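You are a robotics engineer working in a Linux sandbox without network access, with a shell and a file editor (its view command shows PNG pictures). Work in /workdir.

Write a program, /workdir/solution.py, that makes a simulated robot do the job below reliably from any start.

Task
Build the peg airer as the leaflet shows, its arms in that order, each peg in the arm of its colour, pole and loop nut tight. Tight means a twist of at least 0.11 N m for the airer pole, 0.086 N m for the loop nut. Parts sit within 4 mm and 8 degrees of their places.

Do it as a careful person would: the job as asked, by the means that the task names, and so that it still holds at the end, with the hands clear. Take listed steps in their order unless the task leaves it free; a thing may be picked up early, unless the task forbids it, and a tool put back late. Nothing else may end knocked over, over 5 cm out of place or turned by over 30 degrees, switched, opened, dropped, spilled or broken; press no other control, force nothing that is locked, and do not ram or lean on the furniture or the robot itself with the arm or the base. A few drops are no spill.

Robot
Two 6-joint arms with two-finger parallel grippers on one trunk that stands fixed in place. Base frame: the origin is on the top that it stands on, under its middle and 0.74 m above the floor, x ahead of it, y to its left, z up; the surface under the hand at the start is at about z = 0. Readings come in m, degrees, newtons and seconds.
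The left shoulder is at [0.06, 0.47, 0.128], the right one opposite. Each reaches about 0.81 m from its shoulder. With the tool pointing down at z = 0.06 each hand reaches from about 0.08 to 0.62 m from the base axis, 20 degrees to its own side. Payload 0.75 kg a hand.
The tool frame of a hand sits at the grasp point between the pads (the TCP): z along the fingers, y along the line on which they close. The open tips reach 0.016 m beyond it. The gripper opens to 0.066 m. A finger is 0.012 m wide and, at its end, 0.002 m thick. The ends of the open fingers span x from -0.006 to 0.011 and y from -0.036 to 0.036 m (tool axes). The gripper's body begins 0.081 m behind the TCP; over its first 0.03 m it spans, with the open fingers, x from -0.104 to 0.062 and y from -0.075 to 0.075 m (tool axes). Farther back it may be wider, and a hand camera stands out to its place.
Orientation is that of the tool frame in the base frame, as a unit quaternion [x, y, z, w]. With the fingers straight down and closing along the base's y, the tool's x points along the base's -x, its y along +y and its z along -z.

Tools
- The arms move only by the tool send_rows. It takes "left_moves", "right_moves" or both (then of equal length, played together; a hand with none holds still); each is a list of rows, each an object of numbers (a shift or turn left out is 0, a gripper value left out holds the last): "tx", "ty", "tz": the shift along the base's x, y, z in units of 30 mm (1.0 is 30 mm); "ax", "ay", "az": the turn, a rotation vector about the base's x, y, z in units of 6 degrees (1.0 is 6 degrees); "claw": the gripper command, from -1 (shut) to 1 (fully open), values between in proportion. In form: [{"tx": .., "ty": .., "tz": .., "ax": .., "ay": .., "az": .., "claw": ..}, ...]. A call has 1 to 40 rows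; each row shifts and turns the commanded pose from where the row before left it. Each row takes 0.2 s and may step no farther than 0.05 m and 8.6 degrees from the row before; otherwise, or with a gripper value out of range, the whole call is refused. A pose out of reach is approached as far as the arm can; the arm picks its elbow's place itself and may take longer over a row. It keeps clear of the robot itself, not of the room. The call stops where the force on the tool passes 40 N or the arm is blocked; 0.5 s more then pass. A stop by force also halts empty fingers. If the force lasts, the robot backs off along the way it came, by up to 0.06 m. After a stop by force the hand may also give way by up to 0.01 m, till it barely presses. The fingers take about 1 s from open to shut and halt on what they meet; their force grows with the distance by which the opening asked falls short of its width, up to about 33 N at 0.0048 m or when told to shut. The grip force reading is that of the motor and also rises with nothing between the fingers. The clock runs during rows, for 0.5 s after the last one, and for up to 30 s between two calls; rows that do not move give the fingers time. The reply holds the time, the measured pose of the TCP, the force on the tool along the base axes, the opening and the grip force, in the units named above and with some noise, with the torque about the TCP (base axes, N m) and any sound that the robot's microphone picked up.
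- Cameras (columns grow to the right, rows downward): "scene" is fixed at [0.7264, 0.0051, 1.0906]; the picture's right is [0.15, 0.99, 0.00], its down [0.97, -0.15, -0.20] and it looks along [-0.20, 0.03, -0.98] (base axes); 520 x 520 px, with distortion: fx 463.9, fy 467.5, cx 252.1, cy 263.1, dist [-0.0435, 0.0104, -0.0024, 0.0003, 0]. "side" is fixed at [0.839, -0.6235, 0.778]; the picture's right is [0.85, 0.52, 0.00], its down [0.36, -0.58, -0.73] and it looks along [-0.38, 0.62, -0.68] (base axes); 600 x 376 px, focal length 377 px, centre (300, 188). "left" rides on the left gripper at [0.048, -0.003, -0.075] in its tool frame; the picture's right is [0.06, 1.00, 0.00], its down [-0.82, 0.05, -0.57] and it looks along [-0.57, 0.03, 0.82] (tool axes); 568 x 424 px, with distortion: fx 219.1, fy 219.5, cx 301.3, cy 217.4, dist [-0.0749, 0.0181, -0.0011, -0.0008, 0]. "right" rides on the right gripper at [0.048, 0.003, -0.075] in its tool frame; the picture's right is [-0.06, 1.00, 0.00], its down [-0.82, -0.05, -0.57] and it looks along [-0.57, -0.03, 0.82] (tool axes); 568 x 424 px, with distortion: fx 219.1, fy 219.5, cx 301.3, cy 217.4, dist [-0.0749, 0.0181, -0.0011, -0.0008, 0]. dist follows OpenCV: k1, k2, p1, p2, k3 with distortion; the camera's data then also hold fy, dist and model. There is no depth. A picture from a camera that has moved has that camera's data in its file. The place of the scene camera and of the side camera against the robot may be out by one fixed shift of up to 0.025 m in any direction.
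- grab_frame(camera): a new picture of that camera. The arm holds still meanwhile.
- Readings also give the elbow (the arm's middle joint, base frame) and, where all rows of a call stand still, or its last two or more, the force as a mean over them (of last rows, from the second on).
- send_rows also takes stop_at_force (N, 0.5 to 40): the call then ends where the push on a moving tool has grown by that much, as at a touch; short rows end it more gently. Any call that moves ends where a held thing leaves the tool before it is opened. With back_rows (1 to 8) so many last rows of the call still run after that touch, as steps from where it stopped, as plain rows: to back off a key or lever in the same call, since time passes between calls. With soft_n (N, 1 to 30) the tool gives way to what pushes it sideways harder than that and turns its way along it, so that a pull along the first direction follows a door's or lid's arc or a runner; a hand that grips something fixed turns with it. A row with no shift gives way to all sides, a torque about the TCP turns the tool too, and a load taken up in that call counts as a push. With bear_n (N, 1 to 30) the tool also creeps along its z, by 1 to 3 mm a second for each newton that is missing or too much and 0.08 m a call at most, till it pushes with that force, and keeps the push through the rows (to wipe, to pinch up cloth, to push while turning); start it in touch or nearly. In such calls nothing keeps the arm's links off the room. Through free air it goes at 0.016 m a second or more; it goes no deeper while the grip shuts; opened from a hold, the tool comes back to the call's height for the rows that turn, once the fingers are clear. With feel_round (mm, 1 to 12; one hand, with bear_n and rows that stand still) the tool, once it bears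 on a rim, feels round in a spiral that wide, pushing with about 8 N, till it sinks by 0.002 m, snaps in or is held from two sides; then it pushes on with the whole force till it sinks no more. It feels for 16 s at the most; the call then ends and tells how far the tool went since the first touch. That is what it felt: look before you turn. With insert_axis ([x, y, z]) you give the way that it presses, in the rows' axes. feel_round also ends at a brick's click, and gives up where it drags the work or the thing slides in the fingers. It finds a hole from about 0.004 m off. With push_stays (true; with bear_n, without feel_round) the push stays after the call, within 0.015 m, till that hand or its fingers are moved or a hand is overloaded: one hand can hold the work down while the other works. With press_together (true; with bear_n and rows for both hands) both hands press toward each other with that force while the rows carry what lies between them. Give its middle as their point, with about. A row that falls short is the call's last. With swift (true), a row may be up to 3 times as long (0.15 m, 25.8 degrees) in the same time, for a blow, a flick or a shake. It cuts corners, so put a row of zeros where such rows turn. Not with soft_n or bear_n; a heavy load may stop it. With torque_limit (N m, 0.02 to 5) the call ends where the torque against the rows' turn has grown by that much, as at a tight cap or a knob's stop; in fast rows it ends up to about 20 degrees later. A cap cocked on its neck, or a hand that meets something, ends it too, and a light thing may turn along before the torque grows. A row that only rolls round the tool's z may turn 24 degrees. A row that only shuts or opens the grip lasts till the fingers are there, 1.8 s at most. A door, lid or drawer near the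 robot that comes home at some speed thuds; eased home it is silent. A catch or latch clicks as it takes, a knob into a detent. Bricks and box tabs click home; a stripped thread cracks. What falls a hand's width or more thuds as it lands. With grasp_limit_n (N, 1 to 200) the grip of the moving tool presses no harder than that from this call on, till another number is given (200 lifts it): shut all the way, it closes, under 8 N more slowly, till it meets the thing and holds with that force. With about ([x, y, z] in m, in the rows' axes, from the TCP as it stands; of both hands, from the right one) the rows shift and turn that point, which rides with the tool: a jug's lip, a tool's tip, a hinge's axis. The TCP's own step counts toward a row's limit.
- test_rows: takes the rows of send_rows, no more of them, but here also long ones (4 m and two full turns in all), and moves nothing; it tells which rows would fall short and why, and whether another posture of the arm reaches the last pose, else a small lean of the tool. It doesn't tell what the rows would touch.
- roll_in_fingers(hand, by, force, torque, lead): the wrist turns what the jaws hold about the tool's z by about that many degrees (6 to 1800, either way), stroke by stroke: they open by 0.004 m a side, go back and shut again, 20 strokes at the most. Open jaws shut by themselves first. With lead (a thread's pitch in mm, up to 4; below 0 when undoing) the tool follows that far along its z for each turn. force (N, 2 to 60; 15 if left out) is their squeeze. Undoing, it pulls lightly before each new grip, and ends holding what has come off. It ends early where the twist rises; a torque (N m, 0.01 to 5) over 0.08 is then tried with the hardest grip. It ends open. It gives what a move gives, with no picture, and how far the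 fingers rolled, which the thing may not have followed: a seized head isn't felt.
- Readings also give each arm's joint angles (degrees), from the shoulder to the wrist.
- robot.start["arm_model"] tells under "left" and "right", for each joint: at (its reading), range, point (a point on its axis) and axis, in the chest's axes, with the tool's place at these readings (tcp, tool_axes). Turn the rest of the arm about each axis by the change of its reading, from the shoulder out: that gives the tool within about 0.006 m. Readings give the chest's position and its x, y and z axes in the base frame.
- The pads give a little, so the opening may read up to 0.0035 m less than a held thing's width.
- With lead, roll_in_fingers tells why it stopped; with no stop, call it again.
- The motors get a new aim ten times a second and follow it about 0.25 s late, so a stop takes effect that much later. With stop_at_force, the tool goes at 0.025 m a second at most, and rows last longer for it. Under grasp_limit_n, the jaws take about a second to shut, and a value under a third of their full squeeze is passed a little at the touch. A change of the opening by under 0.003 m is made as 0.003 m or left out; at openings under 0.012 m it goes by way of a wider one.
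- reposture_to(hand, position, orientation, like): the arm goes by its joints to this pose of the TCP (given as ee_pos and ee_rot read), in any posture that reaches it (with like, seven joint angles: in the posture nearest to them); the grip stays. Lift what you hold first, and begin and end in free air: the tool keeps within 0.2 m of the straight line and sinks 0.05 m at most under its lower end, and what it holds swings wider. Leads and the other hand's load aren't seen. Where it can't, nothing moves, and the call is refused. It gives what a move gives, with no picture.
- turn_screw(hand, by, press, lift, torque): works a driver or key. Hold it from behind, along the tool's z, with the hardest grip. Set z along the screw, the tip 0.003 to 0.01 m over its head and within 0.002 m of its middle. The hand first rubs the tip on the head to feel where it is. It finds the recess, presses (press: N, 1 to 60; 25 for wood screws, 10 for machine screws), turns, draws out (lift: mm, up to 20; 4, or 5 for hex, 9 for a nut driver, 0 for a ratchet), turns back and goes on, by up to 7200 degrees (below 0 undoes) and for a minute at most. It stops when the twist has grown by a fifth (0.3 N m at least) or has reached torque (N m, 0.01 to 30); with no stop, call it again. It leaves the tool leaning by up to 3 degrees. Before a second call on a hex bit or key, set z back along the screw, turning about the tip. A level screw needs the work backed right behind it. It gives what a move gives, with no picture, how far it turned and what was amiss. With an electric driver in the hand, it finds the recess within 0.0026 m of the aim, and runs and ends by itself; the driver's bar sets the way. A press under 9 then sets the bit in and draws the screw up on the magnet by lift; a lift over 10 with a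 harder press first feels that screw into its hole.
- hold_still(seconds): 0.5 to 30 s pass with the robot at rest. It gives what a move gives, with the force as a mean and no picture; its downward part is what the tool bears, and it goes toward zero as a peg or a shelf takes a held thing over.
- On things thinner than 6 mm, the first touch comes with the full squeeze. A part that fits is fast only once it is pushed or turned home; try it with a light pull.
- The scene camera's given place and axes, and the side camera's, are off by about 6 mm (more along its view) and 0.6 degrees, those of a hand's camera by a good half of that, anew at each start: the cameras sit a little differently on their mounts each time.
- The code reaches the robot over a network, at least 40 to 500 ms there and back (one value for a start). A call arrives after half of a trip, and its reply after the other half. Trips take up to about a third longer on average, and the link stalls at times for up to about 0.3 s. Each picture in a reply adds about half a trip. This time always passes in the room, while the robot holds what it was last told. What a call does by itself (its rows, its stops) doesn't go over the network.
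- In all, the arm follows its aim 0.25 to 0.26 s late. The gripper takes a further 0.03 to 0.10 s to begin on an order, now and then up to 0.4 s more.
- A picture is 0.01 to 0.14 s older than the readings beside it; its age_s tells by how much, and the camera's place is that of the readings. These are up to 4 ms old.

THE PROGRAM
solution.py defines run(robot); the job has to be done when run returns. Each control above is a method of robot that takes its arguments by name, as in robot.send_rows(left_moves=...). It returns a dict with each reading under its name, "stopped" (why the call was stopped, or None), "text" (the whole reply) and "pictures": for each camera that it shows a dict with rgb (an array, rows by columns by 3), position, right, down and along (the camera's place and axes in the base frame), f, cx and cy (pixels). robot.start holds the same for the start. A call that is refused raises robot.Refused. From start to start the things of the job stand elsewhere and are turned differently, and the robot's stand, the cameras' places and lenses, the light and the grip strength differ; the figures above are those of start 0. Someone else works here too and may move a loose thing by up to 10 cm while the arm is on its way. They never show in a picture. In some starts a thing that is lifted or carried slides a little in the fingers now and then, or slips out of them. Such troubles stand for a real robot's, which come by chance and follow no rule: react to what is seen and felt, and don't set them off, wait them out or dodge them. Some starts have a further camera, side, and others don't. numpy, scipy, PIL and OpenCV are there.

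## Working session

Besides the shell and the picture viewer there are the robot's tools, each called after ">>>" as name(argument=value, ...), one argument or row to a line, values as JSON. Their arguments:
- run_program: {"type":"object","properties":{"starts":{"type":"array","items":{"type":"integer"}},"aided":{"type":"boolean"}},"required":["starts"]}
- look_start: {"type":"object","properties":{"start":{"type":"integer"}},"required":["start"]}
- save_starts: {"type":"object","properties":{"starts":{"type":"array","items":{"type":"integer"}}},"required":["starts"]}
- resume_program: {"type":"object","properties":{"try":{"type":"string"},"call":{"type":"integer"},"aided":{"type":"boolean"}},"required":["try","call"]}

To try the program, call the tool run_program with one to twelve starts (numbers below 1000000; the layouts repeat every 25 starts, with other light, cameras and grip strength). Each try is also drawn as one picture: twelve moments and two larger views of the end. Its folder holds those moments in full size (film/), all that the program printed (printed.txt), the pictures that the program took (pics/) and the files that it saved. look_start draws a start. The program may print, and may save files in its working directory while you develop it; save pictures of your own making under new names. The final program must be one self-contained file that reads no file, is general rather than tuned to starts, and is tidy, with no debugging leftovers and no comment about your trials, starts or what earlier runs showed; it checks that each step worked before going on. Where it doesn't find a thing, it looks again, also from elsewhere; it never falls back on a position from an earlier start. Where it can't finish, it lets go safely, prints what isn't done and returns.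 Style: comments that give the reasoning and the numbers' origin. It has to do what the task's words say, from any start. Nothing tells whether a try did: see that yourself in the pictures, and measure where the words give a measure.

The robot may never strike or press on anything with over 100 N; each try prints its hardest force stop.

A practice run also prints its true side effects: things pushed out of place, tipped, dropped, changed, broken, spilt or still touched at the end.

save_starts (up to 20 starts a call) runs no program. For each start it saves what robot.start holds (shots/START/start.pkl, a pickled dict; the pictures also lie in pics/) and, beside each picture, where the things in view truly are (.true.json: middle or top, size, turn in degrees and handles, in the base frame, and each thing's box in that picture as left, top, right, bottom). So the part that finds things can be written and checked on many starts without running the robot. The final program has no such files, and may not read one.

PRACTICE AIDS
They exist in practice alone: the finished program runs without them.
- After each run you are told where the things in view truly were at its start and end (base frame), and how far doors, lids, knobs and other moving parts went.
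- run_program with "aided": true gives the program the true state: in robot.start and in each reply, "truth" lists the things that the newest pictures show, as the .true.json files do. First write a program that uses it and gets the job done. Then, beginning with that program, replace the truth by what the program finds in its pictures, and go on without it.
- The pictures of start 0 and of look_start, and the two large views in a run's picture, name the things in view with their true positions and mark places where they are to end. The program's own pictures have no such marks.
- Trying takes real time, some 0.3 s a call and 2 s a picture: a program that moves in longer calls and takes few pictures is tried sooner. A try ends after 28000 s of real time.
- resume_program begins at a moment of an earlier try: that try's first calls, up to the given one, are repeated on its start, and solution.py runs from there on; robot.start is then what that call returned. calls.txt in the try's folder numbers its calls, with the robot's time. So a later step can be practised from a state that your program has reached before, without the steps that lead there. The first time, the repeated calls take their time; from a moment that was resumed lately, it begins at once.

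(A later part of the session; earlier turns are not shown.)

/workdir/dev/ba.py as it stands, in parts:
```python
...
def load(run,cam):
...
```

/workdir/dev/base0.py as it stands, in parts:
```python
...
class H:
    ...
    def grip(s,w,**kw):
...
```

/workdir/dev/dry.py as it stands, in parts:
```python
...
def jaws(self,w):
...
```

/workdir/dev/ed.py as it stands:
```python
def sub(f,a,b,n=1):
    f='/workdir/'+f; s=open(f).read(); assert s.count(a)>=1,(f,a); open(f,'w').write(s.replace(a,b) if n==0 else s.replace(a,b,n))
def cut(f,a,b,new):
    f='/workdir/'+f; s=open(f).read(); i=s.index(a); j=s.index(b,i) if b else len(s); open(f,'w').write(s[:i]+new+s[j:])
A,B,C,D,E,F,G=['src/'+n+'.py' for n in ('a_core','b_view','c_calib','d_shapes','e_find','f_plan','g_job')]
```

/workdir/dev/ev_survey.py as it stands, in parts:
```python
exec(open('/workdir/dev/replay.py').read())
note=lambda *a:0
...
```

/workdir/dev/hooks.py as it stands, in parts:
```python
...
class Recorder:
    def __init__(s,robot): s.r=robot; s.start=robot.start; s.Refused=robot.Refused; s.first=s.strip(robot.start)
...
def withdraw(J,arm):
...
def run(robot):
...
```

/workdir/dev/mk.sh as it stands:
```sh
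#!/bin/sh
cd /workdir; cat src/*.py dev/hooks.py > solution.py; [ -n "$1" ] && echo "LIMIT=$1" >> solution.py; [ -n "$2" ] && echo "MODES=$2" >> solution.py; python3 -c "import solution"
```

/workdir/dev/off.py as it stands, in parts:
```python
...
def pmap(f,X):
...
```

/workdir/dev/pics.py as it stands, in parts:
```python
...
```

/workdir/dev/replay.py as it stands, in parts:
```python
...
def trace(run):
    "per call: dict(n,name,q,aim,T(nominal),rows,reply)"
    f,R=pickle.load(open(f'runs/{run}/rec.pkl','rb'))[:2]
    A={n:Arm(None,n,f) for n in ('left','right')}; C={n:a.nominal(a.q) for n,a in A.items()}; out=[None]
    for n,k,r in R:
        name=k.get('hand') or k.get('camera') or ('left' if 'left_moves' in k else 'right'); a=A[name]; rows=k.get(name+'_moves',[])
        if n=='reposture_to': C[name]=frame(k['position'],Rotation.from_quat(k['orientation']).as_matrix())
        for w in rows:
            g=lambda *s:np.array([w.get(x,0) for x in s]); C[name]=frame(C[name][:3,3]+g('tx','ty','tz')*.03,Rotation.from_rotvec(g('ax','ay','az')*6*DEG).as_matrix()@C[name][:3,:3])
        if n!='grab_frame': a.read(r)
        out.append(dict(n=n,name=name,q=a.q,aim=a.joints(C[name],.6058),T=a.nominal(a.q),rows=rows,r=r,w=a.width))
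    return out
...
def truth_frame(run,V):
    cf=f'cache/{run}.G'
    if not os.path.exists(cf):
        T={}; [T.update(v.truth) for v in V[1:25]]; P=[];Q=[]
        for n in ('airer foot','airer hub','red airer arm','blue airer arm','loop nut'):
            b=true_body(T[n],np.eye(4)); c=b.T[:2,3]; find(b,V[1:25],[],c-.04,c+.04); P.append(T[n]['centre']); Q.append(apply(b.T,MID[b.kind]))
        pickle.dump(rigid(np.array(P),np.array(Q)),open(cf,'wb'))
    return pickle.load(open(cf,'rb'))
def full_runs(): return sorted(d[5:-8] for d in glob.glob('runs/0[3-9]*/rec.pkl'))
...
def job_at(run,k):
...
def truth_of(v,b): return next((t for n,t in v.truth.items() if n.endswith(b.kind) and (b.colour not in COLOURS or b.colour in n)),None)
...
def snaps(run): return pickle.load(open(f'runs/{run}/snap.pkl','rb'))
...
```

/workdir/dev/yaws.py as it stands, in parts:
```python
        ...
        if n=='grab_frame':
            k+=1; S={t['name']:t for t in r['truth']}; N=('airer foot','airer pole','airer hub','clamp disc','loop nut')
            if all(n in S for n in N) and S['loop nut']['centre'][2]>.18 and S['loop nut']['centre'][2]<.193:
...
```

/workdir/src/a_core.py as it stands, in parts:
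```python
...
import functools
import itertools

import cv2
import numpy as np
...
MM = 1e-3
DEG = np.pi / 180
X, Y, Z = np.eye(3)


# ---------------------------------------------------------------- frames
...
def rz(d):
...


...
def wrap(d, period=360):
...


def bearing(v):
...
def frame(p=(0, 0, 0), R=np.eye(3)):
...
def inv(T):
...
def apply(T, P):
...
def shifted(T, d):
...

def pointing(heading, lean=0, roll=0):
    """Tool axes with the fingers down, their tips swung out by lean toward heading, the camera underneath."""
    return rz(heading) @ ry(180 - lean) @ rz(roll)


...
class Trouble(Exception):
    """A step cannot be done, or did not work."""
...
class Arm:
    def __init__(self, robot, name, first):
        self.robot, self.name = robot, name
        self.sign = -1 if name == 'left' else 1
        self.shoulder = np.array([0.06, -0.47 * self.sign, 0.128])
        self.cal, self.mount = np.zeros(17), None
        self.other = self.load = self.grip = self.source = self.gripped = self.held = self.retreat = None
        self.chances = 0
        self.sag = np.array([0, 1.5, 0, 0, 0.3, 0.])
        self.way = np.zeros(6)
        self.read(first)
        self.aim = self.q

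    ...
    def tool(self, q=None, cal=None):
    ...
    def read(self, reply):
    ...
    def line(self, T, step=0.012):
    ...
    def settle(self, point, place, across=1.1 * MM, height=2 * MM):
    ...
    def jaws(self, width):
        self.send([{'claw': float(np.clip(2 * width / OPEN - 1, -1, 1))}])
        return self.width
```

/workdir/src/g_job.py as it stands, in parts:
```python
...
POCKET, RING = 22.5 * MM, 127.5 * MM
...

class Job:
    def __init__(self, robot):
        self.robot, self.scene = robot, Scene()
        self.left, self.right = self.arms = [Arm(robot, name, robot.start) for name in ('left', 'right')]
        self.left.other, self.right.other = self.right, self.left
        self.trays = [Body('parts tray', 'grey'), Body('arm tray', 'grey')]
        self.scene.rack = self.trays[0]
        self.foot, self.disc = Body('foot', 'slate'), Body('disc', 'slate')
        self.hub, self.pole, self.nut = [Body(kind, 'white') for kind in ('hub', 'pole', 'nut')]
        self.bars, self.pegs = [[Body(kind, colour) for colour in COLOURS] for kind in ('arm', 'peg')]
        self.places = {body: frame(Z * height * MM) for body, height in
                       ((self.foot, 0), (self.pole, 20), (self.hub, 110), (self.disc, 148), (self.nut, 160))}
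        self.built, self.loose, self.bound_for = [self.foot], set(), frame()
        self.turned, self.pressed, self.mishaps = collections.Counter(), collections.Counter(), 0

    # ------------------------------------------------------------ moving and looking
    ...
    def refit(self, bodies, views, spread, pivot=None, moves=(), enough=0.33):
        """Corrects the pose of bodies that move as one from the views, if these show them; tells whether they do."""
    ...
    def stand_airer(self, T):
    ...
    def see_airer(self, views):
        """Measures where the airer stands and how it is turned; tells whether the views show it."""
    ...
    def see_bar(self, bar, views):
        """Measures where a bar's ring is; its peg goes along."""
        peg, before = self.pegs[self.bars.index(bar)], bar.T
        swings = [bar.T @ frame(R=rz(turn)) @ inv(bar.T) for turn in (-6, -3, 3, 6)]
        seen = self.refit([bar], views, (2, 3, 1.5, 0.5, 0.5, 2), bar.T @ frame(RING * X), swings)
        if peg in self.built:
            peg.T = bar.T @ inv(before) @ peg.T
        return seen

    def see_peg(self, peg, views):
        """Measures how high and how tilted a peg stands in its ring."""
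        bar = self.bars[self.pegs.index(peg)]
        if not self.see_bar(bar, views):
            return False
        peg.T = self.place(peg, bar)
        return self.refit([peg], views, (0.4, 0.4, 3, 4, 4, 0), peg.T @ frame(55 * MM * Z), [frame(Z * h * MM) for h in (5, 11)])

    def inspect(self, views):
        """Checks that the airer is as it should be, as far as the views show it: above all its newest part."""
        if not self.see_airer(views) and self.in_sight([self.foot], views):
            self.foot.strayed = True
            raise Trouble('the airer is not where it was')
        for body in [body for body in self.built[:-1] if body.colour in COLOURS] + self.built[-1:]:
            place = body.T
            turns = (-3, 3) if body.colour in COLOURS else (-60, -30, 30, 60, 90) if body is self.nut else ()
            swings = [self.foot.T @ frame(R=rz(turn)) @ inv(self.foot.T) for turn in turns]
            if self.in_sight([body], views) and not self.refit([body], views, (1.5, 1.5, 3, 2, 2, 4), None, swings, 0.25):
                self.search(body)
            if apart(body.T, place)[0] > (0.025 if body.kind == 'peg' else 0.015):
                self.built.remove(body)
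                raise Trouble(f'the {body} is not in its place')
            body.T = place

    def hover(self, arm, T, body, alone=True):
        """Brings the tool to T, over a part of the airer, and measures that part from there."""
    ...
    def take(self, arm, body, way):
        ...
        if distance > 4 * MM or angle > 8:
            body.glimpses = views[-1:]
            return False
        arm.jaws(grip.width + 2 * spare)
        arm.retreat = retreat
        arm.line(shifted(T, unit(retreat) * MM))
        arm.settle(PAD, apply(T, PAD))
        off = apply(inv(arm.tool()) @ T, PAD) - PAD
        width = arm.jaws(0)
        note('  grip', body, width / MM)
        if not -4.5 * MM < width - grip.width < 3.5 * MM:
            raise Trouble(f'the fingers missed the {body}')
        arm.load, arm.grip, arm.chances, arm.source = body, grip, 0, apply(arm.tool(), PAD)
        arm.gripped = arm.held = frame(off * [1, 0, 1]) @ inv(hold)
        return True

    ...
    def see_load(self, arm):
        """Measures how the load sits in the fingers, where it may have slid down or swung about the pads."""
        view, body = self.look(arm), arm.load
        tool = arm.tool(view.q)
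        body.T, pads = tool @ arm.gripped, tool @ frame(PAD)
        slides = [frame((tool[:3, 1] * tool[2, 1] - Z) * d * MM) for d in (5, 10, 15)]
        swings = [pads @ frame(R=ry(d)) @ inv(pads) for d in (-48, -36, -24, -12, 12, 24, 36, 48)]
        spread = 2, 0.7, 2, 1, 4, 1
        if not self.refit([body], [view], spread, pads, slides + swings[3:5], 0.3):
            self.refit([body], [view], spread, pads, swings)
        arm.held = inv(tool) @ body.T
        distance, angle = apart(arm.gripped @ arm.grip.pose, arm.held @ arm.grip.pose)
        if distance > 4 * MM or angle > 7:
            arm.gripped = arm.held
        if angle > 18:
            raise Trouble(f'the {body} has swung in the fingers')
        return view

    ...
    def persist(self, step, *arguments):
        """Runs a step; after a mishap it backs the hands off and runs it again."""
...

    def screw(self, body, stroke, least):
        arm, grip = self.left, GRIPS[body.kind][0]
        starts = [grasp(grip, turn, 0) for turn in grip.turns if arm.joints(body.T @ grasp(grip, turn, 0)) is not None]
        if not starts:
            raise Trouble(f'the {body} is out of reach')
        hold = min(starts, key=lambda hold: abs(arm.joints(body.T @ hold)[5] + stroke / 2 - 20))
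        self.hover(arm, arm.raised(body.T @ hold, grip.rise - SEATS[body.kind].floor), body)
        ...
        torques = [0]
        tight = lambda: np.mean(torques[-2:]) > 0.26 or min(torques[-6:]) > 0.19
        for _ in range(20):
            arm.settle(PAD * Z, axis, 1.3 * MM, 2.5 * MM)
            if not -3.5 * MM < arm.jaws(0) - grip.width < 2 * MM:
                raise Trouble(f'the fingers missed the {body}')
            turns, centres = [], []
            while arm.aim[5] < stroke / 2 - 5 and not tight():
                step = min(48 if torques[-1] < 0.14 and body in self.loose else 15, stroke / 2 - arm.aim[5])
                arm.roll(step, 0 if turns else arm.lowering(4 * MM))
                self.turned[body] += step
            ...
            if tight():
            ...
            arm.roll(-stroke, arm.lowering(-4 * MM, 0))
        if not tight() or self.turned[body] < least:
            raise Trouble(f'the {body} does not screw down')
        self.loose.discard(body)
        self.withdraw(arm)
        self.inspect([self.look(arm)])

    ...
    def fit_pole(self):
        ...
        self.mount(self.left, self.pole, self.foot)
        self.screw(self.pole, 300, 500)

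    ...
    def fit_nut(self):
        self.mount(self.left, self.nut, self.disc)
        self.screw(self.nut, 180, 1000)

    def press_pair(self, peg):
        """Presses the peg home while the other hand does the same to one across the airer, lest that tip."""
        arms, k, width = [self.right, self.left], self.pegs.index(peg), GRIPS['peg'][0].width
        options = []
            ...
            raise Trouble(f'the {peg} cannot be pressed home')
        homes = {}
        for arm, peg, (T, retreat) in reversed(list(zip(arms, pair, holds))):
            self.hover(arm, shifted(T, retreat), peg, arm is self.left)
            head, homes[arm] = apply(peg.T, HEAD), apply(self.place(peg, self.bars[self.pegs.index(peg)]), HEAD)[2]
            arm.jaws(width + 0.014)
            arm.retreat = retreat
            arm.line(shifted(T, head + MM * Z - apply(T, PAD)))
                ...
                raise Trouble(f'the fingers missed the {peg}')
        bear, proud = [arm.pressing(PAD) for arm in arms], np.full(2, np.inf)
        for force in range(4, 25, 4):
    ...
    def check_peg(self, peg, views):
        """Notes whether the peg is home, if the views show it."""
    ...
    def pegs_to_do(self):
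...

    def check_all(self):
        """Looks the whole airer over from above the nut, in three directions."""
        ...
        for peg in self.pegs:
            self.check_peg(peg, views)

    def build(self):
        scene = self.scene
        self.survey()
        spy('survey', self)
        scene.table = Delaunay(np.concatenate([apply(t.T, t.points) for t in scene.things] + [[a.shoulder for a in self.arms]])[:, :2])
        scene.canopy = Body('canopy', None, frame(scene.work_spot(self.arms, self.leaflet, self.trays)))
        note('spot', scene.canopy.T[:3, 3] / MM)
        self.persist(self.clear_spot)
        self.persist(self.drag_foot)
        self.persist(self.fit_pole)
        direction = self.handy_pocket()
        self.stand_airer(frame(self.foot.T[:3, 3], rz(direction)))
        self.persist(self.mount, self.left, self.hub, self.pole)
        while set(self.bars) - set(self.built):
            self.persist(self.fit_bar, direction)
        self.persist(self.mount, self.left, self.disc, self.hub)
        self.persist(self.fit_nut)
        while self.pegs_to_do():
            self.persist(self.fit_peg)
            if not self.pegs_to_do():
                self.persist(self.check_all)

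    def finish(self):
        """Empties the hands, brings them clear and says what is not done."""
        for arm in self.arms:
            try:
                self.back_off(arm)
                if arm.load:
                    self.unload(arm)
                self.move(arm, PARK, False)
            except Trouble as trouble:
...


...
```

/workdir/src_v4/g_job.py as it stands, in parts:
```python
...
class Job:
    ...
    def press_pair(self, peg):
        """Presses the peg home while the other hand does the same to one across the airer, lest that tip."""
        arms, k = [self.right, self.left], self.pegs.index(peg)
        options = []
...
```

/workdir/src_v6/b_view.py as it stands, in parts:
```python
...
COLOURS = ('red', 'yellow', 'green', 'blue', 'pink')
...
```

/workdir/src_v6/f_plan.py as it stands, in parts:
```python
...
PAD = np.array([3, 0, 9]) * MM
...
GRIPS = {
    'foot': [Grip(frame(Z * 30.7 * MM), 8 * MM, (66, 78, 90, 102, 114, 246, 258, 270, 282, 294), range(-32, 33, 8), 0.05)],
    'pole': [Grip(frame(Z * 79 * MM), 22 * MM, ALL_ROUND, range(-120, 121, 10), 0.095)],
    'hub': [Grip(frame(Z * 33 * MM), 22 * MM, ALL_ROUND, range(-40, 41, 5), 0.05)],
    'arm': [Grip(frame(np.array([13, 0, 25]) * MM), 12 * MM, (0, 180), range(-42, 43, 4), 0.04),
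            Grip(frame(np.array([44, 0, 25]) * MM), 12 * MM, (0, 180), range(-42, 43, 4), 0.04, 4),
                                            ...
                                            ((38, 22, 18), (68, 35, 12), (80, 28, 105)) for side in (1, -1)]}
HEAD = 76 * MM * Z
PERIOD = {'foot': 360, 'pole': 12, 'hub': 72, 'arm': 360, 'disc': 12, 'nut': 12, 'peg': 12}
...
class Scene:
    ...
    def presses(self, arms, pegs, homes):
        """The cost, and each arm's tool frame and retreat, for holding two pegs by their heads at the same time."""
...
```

```bash
cd /workdir && cat > /tmp/t9.py <<'E'
exec(open('/workdir/dev/replay.py').read())
note=lambda *a:0
def f(run):
    S=snaps(run); ks=[i+1 for i,s in enumerate(S) if s['by'][0]=='check_all'][-3:]
    if not ks: return run
    J,v=job_at(run,ks[-1]); V=[J.V[k] for k in ks]; J.see_airer(V); T={}
    for w in V: T.update(w.truth)
    h=T['airer hub']; roots=[];rings=[];tr=[]
    for b,p in zip(J.bars,J.pegs):
        P=b.T; J.refit([b],V,(1,2,1,.5,.5,4),b.T,[b.T@frame(R=rz(t))@inv(b.T) for t in (-3,3)]); D=inv(P)@b.T
        roots.append(D[1,3]); rings.append(apply(D,RING*X)[1])
        d=np.subtract(truth_of(v,p)['centre'] if truth_of(v,p) else T[p.colour+' swivel peg']['centre'],h['centre']); tr.append(wrap(bearing(d)-h['yaw']+18,72)*DEG*150)
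    roots,rings,tr=np.array(roots)/MM,np.array(rings)/MM,np.array(tr); est=rings-roots.mean()*150/22.5
    return f"{run[-3:]} roots {roots.round(1)} true {tr.round(0)} relerr {(rings-rings.mean()-tr+tr.mean()).round(1)} mean est {est.mean():.1f} true {tr.mean():.1f}"
print('\n'.join(pmap(f,[r for r in full_runs() if r[:3] in('040','041') or r[-3:] in ('127','134','146') and r[:3]=='039'])))
E
python3 /tmp/t9.py; grep -n "press\|bear\|proud" runs/041_start147/log.txt | cut -d' ' -f2- | cut -c1-100 | head -32
```

```text
039_start127
039_start134
039_start146
157 roots [ 1.1  1.8  0.3 -1.8 -1.4] true [-4. -4. -1.  3.  5.] relerr [ 0.8  1.9 -0.8 -1.7 -0.2] mean est 0.2 true -0.0
040_start160
161 roots [ 0.7  1.3  0.  -1.1 -0.9] true [-3. -6. -4.  1. -0.] relerr [ 0.4  1.   1.  -1.5 -0.8] mean est -0.1 true -2.3
040_start164
129 roots [-0.2  0.2  0.4  0.4 -0.3] true [-0. -2. -3. -3.  0.] relerr [-0.7  0.4  0.5  0.6 -0.9] mean est -0.7 true -1.6
130 roots [-0.6 -0.3 -0.2  0.1 -0.9] true [ 2.  1. -5. -1.  6.] relerr [-1.   0.1  1.1 -0.1 -0.1] mean est 2.9 true 0.7
137 roots [-0.2 -0.1 -0.5  0.3 -0.3] true [ 1.  1.  0. -2.  0.] relerr [-0.6 -1.2  0.5  1.   0.2] mean est 1.5 true -0.0
140 roots [-0.   0.1  0.2  0.5 -0.5] true [ 1. -2. -1. -3. -4.] relerr [-0.9 -0.7  0.5  0.5  0.7] mean est -0.3 true -1.7
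141 roots [-0.3 -0.1  0.5  1.   0.6] true [-3. -2. -6. -6. -2.] relerr [-0.2 -0.4 -0.4  0.8  0.2] mean est -2.6 true -3.7
147 roots [-0.6 -0.3  0.7  0.8 -0.4] true [ 1. -0. -7. -4.  4.] relerr [-1.5 -0.3  1.7  1.  -0.9] mean est -0.6 true -1.4
148 roots [-0.6 -0.7  0.2  0.3 -0.6] true [ 2.  2. -2. -0. -2.] relerr [-0.5 -0.6  0.1  0.1  0.9] mean est 1.2 true -0.2
156 roots [-0.3 -0.3 -0.1  0.5 -0.2] true [ 2.  2. -1. -6.  2.] relerr [-1.  -0.5  0.2  0.4  1. ] mean est -0.0 true -0.0
c827 p117 press red peg green peg [3.3 4. 3.3 8.5] [35, 25]
c840 p119 bear right 4 [ 0.2 -0.1 -3.1] [-3.2, -3.7, 4.8]
c841 p119 bear left 4 [-0. -0.2 -1.4] [-1.9, 1.0, 6.9]
c841 p119 proud [9.3 8.6] [0.0244, 0.0244]
c842 p119 bear right 8 [ 0.6 -0.8 -8.1] [-5.1, -6.9, 5.9]
c843 p119 bear left 8 [ 0.4 0.1 -6.4] [-1.5, 1.8, 7.2]
c843 p119 proud [4.2 3.6] [0.0244, 0.0244]
c844 p119 bear right 12 [ 1.1 -0.4 -14.2] [1.6, 0.2, 13.7]
c845 p119 bear left 12 [ 0.6 0.4 -9.1] [-2.6, 3.2, 13.6]
c845 p119 proud [-1.9 0.9] [0.0244, 0.0244]
c846 p119 bear right 16 [ 0.9 -0.9 -14.7] [-10.6, -11.8, 12.4]
c847 p119 bear left 16 [ -0.2 1.4 -12.1] [-3.4, 3.9, 17.4]
c847 p119 proud [-2.4 -2.1] [0.0244, 0.0244]
c848 p119 bear right 15 [ 1.3 -0.6 -15.3] [-0.3, -1.0, 18.7]
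c849 p119 bear left 15 [ -0. 1.5 -12.7] [-6.2, 8.3, 18.9]
c849 p119 proud [-2.9 -2.6] [0.0244, 0.0244]
c863 p123 press pink peg yellow peg [inf 3. inf 3.] [25, 25]
c882 p125 bear right 4 [-0.3 -0.2 -2.8] [-0.9, -0.9, 4.4]
c883 p125 bear left 4 [-0.4 -0.1 -1.6] [-4.9, 4.6, 3.4]
c883 p125 proud [ 6.8 10.7] [0.0244, 0.0248]
c884 p125 bear right 8 [-0.3 -0.1 -3.8] [0.5, 0.6, 12.4]
c885 p125 bear left 8 [-0.6 0.2 -9.1] [-4.4, 3.7, 4.5]
c885 p125 proud [5.8 3.2] [0.0244, 0.0248]
c886 p125 bear right 12 [-0.1 -0.4 -8.4] [2.4, 2.1, 13.8]
c887 p125 bear left 12 [ 0. -0. -13.3] [-1.8, 1.8, 12.1]
c887 p125 proud [ 1.3 -0.9] [0.0244, 0.0244]
c888 p125 bear right 16 [ -0.3 0.3 -14.6] [1.0, 1.6, 17.9]
c889 p125 bear left 16 [ 0.1 0.1 -13.9] [-0.7, 0.3, 18.9]
c889 p125 proud [-5. -1.6] [0.0244, 0.0244]
c903 p129 press blue peg yellow peg [5. inf 6. 5.3] [25, 25]
c919 p131 bear right 4 [-0.5 0. -5.1] [-2.8, -7.5, 1.6]
c920 p131 bear left 4 [-0.6 0.4 -1.3] [-5.4, 5.5, 1.9]
```

```bash
cd /workdir && cat > /tmp/t10.py <<'E'
exec(open('/workdir/dev/replay.py').read())
for run in ('041_start147','041_start141','041_start130'):
    f,R=pickle.load(open(f'runs/{run}/rec.pkl','rb'))[:2]; S=snaps(run); O=trace(run); T={}; p=0; on=False; last=None
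    for c,(n,k,r) in enumerate(R):
        if n!='grab_frame': continue
        s=S[p]; p+=1; T.update({t['name']:t for t in r['truth']})
        if sum('peg' in x for x in s['built'])==5:
            h=T['airer hub']; dev=[round(wrap(bearing(np.subtract(T[c+' swivel peg']['centre'],h['centre']))-h['yaw']+18,72)*DEG*150) for c in COLOURS]
            cur=[h['yaw'],*dev,*(np.array(h['centre'][:2])*1000)]
            if last is None or max(abs(np.subtract(cur,last)))>1: print(run[-3:],p,c+1,s['by'][0],k['camera'],h['yaw'],T['clamp disc']['yaw'],h['centre'][:2],dev,[T[c+' swivel peg']['tilt'] for c in COLOURS]); last=cur
O=trace('041_start147')
for k in range(830,862):
    o=O[k]
    if o['name']=='left' and o['n']!='grab_frame': print(k,len(o['rows']),(apply(o['T'],PAD)/MM).round(1),round(o['w']/MM),end='; ')
print(O[841]['T'][:3,:3].round(2))
E
python3 /tmp/t10.py
```

```text
147 117 827 mount left 133.0 76.0 [0.389, 0.053] [1, 0, 1, 1, 4] [0, 2, 9, 2, 0]
147 120 859 press_pair right 134.0 76.0 [0.389, 0.053] [1, -2, -3, -1, 1] [0, 2, 0, 2, 0]
147 132 932 press_pair right 133.0 75.0 [0.389, 0.052] [1, 0, -4, -4, 2] [0, 1, 0, 0, 1]
147 138 966 press_pair right 133.0 75.0 [0.389, 0.052] [1, 0, -7, -4, 4] [0, 1, 0, 0, 1]
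141 108 786 mount left 134.0 88.0 [0.396, 0.057] [-3, 0, -4, -1, -2] [1, 2, 6, 3, 1]
141 111 822 press_pair right 134.0 88.0 [0.396, 0.057] [-3, 0, -6, -1, -2] [1, 2, 0, 3, 1]
141 123 896 press_pair right 134.0 88.0 [0.396, 0.057] [-3, -2, -6, -4, -2] [1, 1, 0, 4, 0]
141 129 935 press_pair right 134.0 88.0 [0.396, 0.057] [-3, -2, -6, -6, -2] [1, 0, 0, 3, 0]
130 120 857 mount left 141.0 44.0 [0.405, 0.07] [2, 3, 0, -1, 3] [1, 1, 6, 8, 1]
130 123 889 press_pair right 143.0 45.0 [0.405, 0.07] [2, 2, -5, -2, 2] [1, 1, 0, 8, 1]
130 129 926 press_pair right 142.0 44.0 [0.405, 0.07] [3, 1, -5, -2, 4] [1, 2, 0, 8, 1]
130 135 961 press_pair right 141.0 44.0 [0.405, 0.07] [4, 3, -3, 0, 6] [1, 1, 0, 2, 1]
130 141 994 press_pair right 142.0 44.0 [0.405, 0.07] [2, 1, -6, -2, 6] [1, 1, 1, 2, 1]
830 1 [315.1 200.8 211.2] 40; 831 6 [325.5 190.  171.9] 40; 832 2 [325.8 189.9 169.1] 40; 839 1 [325.6 189.8 168.8] 24; 841 7 [325.6 189.6 167.3] 24; 843 7 [326.  189.9 162.3] 24; 845 7 [326.2 190.3 159.6] 24; 847 7 [325.3 191.2 156.7] 24; 849 7 [325.5 191.2 156.1] 24; 851 1 [325.5 191.3 155.6] 24; 853 1 [325.5 191.2 155.7] 40; 856 2 [325.5 191.2 157.5] 40; 857 7 [312.1 201.8 206. ] 40; 860 1 [312.5 202.5 206.2] 66; [[-0.69  0.68  0.25]
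 [ 0.6   0.73 -0.33]
 [-0.4  -0.08 -0.91]]
```

```bash
cd /workdir && python3 - <<'E'
exec(open('/workdir/dev/ed.py').read())
sub(G,"""        self.turned, self.pressed, self.mishaps = collections.Counter(), collections.Counter(), 0
""","""        self.turned, self.tries, self.askew, self.mishaps = collections.Counter(), collections.Counter(), {}, 0
""")
sub(G,"self.pressed","self.tries",0)
cut(G,"        homes = {}\n","        bear, proud =","""        homes = {}
        for arm, peg, hold in reversed(list(zip(arms, pair, holds))):
            homes[arm] = self.reach_head(arm, peg, *hold, alone=arm is self.left)[2]
        for arm, peg in zip(arms, pair):
            arm.pinch(peg, HEAD_WIDTH)
""")
sub(G,"arms, k, width = [self.right, self.left], self.pegs.index(peg), GRIPS['peg'][0].width","arms, k = [self.right, self.left], self.pegs.index(peg)")
sub(G,"arm.jaws(width + 0.014)","arm.jaws(HEAD_WIDTH + 0.014)",0)
sub(G,"""    def press_pair(self, peg):""",'''    def reach_head(self, arm, peg, T, retreat, alone=True):
        """Puts the open fingers round the head of a peg in its ring, and returns where that head is when it is home."""
        self.hover(arm, shifted(T, retreat), peg, alone)
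        head = apply(peg.T, HEAD)
        arm.jaws(HEAD_WIDTH + 0.014)
        arm.retreat = retreat
        arm.line(shifted(T, head + MM * Z - apply(T, PAD)))
        arm.settle(PAD, head, height=1.5 * MM)
        return apply(self.place(peg, self.mates[peg]), HEAD)

    def press_pair(self, peg):''')
sub(G,"self.bars[self.pegs.index(peg)]","self.mates[peg]",0)
sub(G,"self.pegs[self.bars.index(bar)]","self.mates[bar]",0)
sub(G,"""        self.places = {body""","""        self.mates = dict(zip(self.bars + self.pegs, self.pegs + self.bars))
        self.places = {body""")
sub(F,"HEAD = 76 * MM * Z","HEAD, HEAD_WIDTH = 76 * MM * Z, 26 * MM")
sub(G,"""        width = arm.jaws(0)
        note('  grip', body, width / MM)
        if not -4.5 * MM < width - grip.width < 3.5 * MM:
            raise Trouble(f'the fingers missed the {body}')
""","""        arm.pinch(body, grip.width)
""")
sub(G,"""            if not -3.5 * MM < arm.jaws(0) - grip.width < 2 * MM:
                raise Trouble(f'the fingers missed the {body}')
""","""            arm.pinch(body, grip.width)
""")
sub(A,"""-1, 1))}])
        return self.width
""",'''-1, 1))}])
        return self.width

    def pinch(self, body, width):
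        """Shuts the fingers on a body of that width; the pads give by up to 3.5 mm, and a slanted body reads wider."""
        if not -4.5 * MM < self.jaws(0) - width < 3.5 * MM:
            raise Trouble(f'the fingers missed the {body}')
        note('  grip', body, self.width / MM)
''')
sub(G,"""            self.check_peg(peg, views)

    def build""",'''            self.check_peg(peg, views)
        poses = []
        for bar in self.bars:
            place = bar.T
            if self.refit([bar], views, (1, 2, 1, 0.5, 0.5, 4), place, swings(place, rz, (-3, 3))):
                poses.append(inv(place) @ bar.T)
            bar.T = place
        if len(poses) == len(self.bars):
            hub_turn = np.mean([T[1, 3] for T in poses]) / POCKET
            skews = {bar: (T[1, 0] - hub_turn) * RING for bar, T in zip(self.bars, poses)}
            note('skew', np.array(list(skews.values())) / MM)
            self.askew = {bar: skew for bar, skew in skews.items() if abs(skew) > 3 * MM and self.tries[bar] < 2}

    def straighten(self):
        """Swings each skewed bar back into line with its pocket, by the head of its peg."""
        while self.askew:
            bar, skew = self.askew.popitem()
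            peg = self.mates[bar]
            self.tries[bar] += 1
            options = [(*self.scene.presses([arm], [peg], [self.place(peg, self.foot)]), arm) for arm in self.arms]
            _, holds, arm = min(options, key=first)
            note('straighten', bar, skew / MM, arm.name)
            if holds:
                home = self.reach_head(arm, peg, *holds[0])
                point = apply(inv(arm.tool()), home) * [1, 0, 1]
                arm.pinch(peg, HEAD_WIDTH)
                arm.settle(point, home - 0.8 * skew * bar.T[:3, 1], 0.7 * MM, 4 * MM)
                arm.jaws(HEAD_WIDTH + 0.014)
                self.withdraw(arm)
                self.stand_airer(self.foot.T)

    def build''')
cut(G,"        while self.pegs_to_do():\n","\n    def finish","""        while self.pegs_to_do() or self.askew:
            while self.pegs_to_do():
                self.persist(self.fit_peg)
            self.persist(self.straighten)
            self.persist(self.check_all)
""")
sub(G,"""        self.tries.update(pair)
""","""        self.tries.update(pair)
        self.askew = {}
""")
# small helpers that shorten repeated idioms
sub(A,"""def pointing(""",'''def swings(pivot, turn, angles):
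    """The moves that turn things about an axis of the pivot frame (turn: rx, ry or rz) by each of the angles."""
    return [pivot @ frame(R=turn(angle)) @ inv(pivot) for angle in angles]


def pointing(''')
sub(A,"X, Y, Z = np.eye(3)\n","X, Y, Z = np.eye(3)\nfirst = operator.itemgetter(0)\n")
sub(A,"import itertools\n","import itertools\nimport operator\n")
sub(A,"def __init__(self, robot, name, first):","def __init__(self, robot, name, reply):"); sub(A,"self.read(first)","self.read(reply)")
import re
for f in (E,F,G):
    s=open('/workdir/'+f).read(); open('/workdir/'+f,'w').write(re.sub(r'key=lambda (\w+): \1\[0\]',r'key=first',s))
sub(G,"""        swings = [bar.T @ frame(R=rz(turn)) @ inv(bar.T) for turn in (-6, -3, 3, 6)]
""","");  sub(G,"bar.T @ frame(RING * X), swings)","bar.T @ frame(RING * X), swings(bar.T, rz, (-6, -3, 3, 6)))")
sub(G,"swings = [self.foot.T @ frame(R=rz(turn)) @ inv(self.foot.T) for turn in turns]","moves = swings(self.foot.T, rz, turns)"); sub(G,"None, swings, 0.25)","None, moves, 0.25)")
cut(G,"        swings = [pads @","        arm.held = inv(tool)","""        spread = 2, 0.7, 2, 1, 4, 1
        if not self.refit([body], [view], spread, pads, slides + swings(pads, ry, (-12, 12)), 0.3):
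            self.refit([body], [view], spread, pads, swings(pads, ry, (-48, -36, -24, -12, 12, 24, 36, 48)))
""")
sub(G,"def screw(self, body, stroke, least):","def screw(self, body, stroke, whole):")
sub(G,"""                step = min(48 if torques[-1] < 0.14 and body in self.loose else 15, stroke / 2 - arm.aim[5])
""","""                free = torques[-1] < 0.14 and self.turned[body] < whole - 150
                step = min(48 if free else 15, stroke / 2 - arm.aim[5])
""")
sub(G,"self.turned[body] < least:","self.turned[body] < 0.45 * whole:")
sub(G,"self.screw(self.pole, 300, 500)","self.screw(self.pole, 300, 1100)"); sub(G,"self.screw(self.nut, 180, 1000)","self.screw(self.nut, 180, 2200)")
sub(G,"""        self.loose.discard(body)
        self.withdraw(arm)""","""        print(f'The {body} is screwed down with {np.mean(torques[-2:]):.2f} N m.')
        self.loose.discard(body)
        self.withdraw(arm)""")
sub(G,"""        tight = lambda: np.mean(torques[-2:]) > 0.26 or min(torques[-6:]) > 0.19
""",""); sub(G,"tight()","tight(torques)",0)
sub(G,"""class Job:""",'''def tight(torques):
    """Whether a run of wrist torques (N m) shows a tight thread.

    The task asks for 0.11 at most. The joints' friction adds about 0.05 to a reading and noise as much again, so it
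    takes two readings near 0.26, or six over 0.19 where the fingers slip round first.
    """
    return np.mean(torques[-2:]) > 0.26 or min(torques[-6:]) > 0.19


class Job:''')
E
sh dev/mk.sh; cat > /tmp/t9.py <<'E'
exec(open('/workdir/dev/replay.py').read())
def f(run):
    global note; out=[]; note=lambda *a:out.append(a[1]) if a[0]=='skew' else 0
    S=snaps(run); ks=[i+1 for i,s in enumerate(S) if s['by'][0]=='check_all'][-3:]
    if not ks: return ''
    J,v=job_at(run,ks[-1]); V=[J.V[k] for k in ks]; T={}
    for w in V: T.update(w.truth)
    J.look=lambda a:V.pop(0); J.move=lambda *a:0; J.check_all(); h=T['airer hub']
    tr=np.array([wrap(bearing(np.subtract(T[p.colour+' swivel peg']['centre'],h['centre']))-h['yaw']+18,72)*DEG*150 for p in J.pegs])
    return f"{run[-3:]} true {tr.round(0)} est {out and out[0].round(1)}\n"
print(*pmap(f,[r for r in full_runs() if r[:3] in('040','041')]))
E
python3 /tmp/t9.py; python3 dev/dry.py 110 114
```

```text
157 true [-4. -4. -1.  3.  5.] est [-3.8 -3.4 -1.8  3.3  6.3]
  161 true [-3. -6. -4.  1. -0.] est [-1.4 -3.9 -0.6  3.2  2.1]
  129 true [-0. -2. -3. -3.  0.] est [ 0.5 -1.  -1.4 -1.6  0.6]
 130 true [ 2.  1. -5. -1.  6.] est [ 3.1  3.  -1.9  1.1  8.8]
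 137 true [ 1.  1.  0. -2.  0.] est [ 1.5  1.1  2.7 -0.1  1.9]
 140 true [ 1. -2. -1. -3. -4.] est [ 1.8 -1.2  0.1 -1.3 -1.4]
 141 true [-3. -2. -6. -6. -2.] est [-1.3 -0.3 -5.6 -4.8 -0.8]
 147 true [ 1. -0. -7. -4.  4.] est [ 1.1  0.6 -5.2 -3.1  3.8]
 148 true [ 2.  2. -2. -0. -2.] est [ 2.8  2.7 -1.   0.6  0.3]
 156 true [ 2.  2. -1. -6.  2.] est [ 0.8  1.8 -0.4 -5.8  3.3]

The white pole is screwed down with 0.30 N m.
The white nut is screwed down with 0.30 N m.
The white pole is screwed down with 0.30 N m.
The white nut is screwed down with 0.30 N m.
110 t29 OK via 0 ['press red peg green peg [3.53 4.07 3.47 7.2 ] [35, 25]', 'press pink peg yellow peg [ inf 2.99  inf 3.26] [25, 25]', 'press blue peg yellow peg [5.26  inf 6.06 5.53] [35, 25]']
114 t98 OK via 1 ['press red peg green peg [3.79 4.69 3.71 7.96] [45, 25]', 'press pink peg yellow peg [ inf 2.99  inf 3.28] [25, 25]', 'press blue peg yellow peg [5.28  inf 6.69 5.77] [35, 25]']
```

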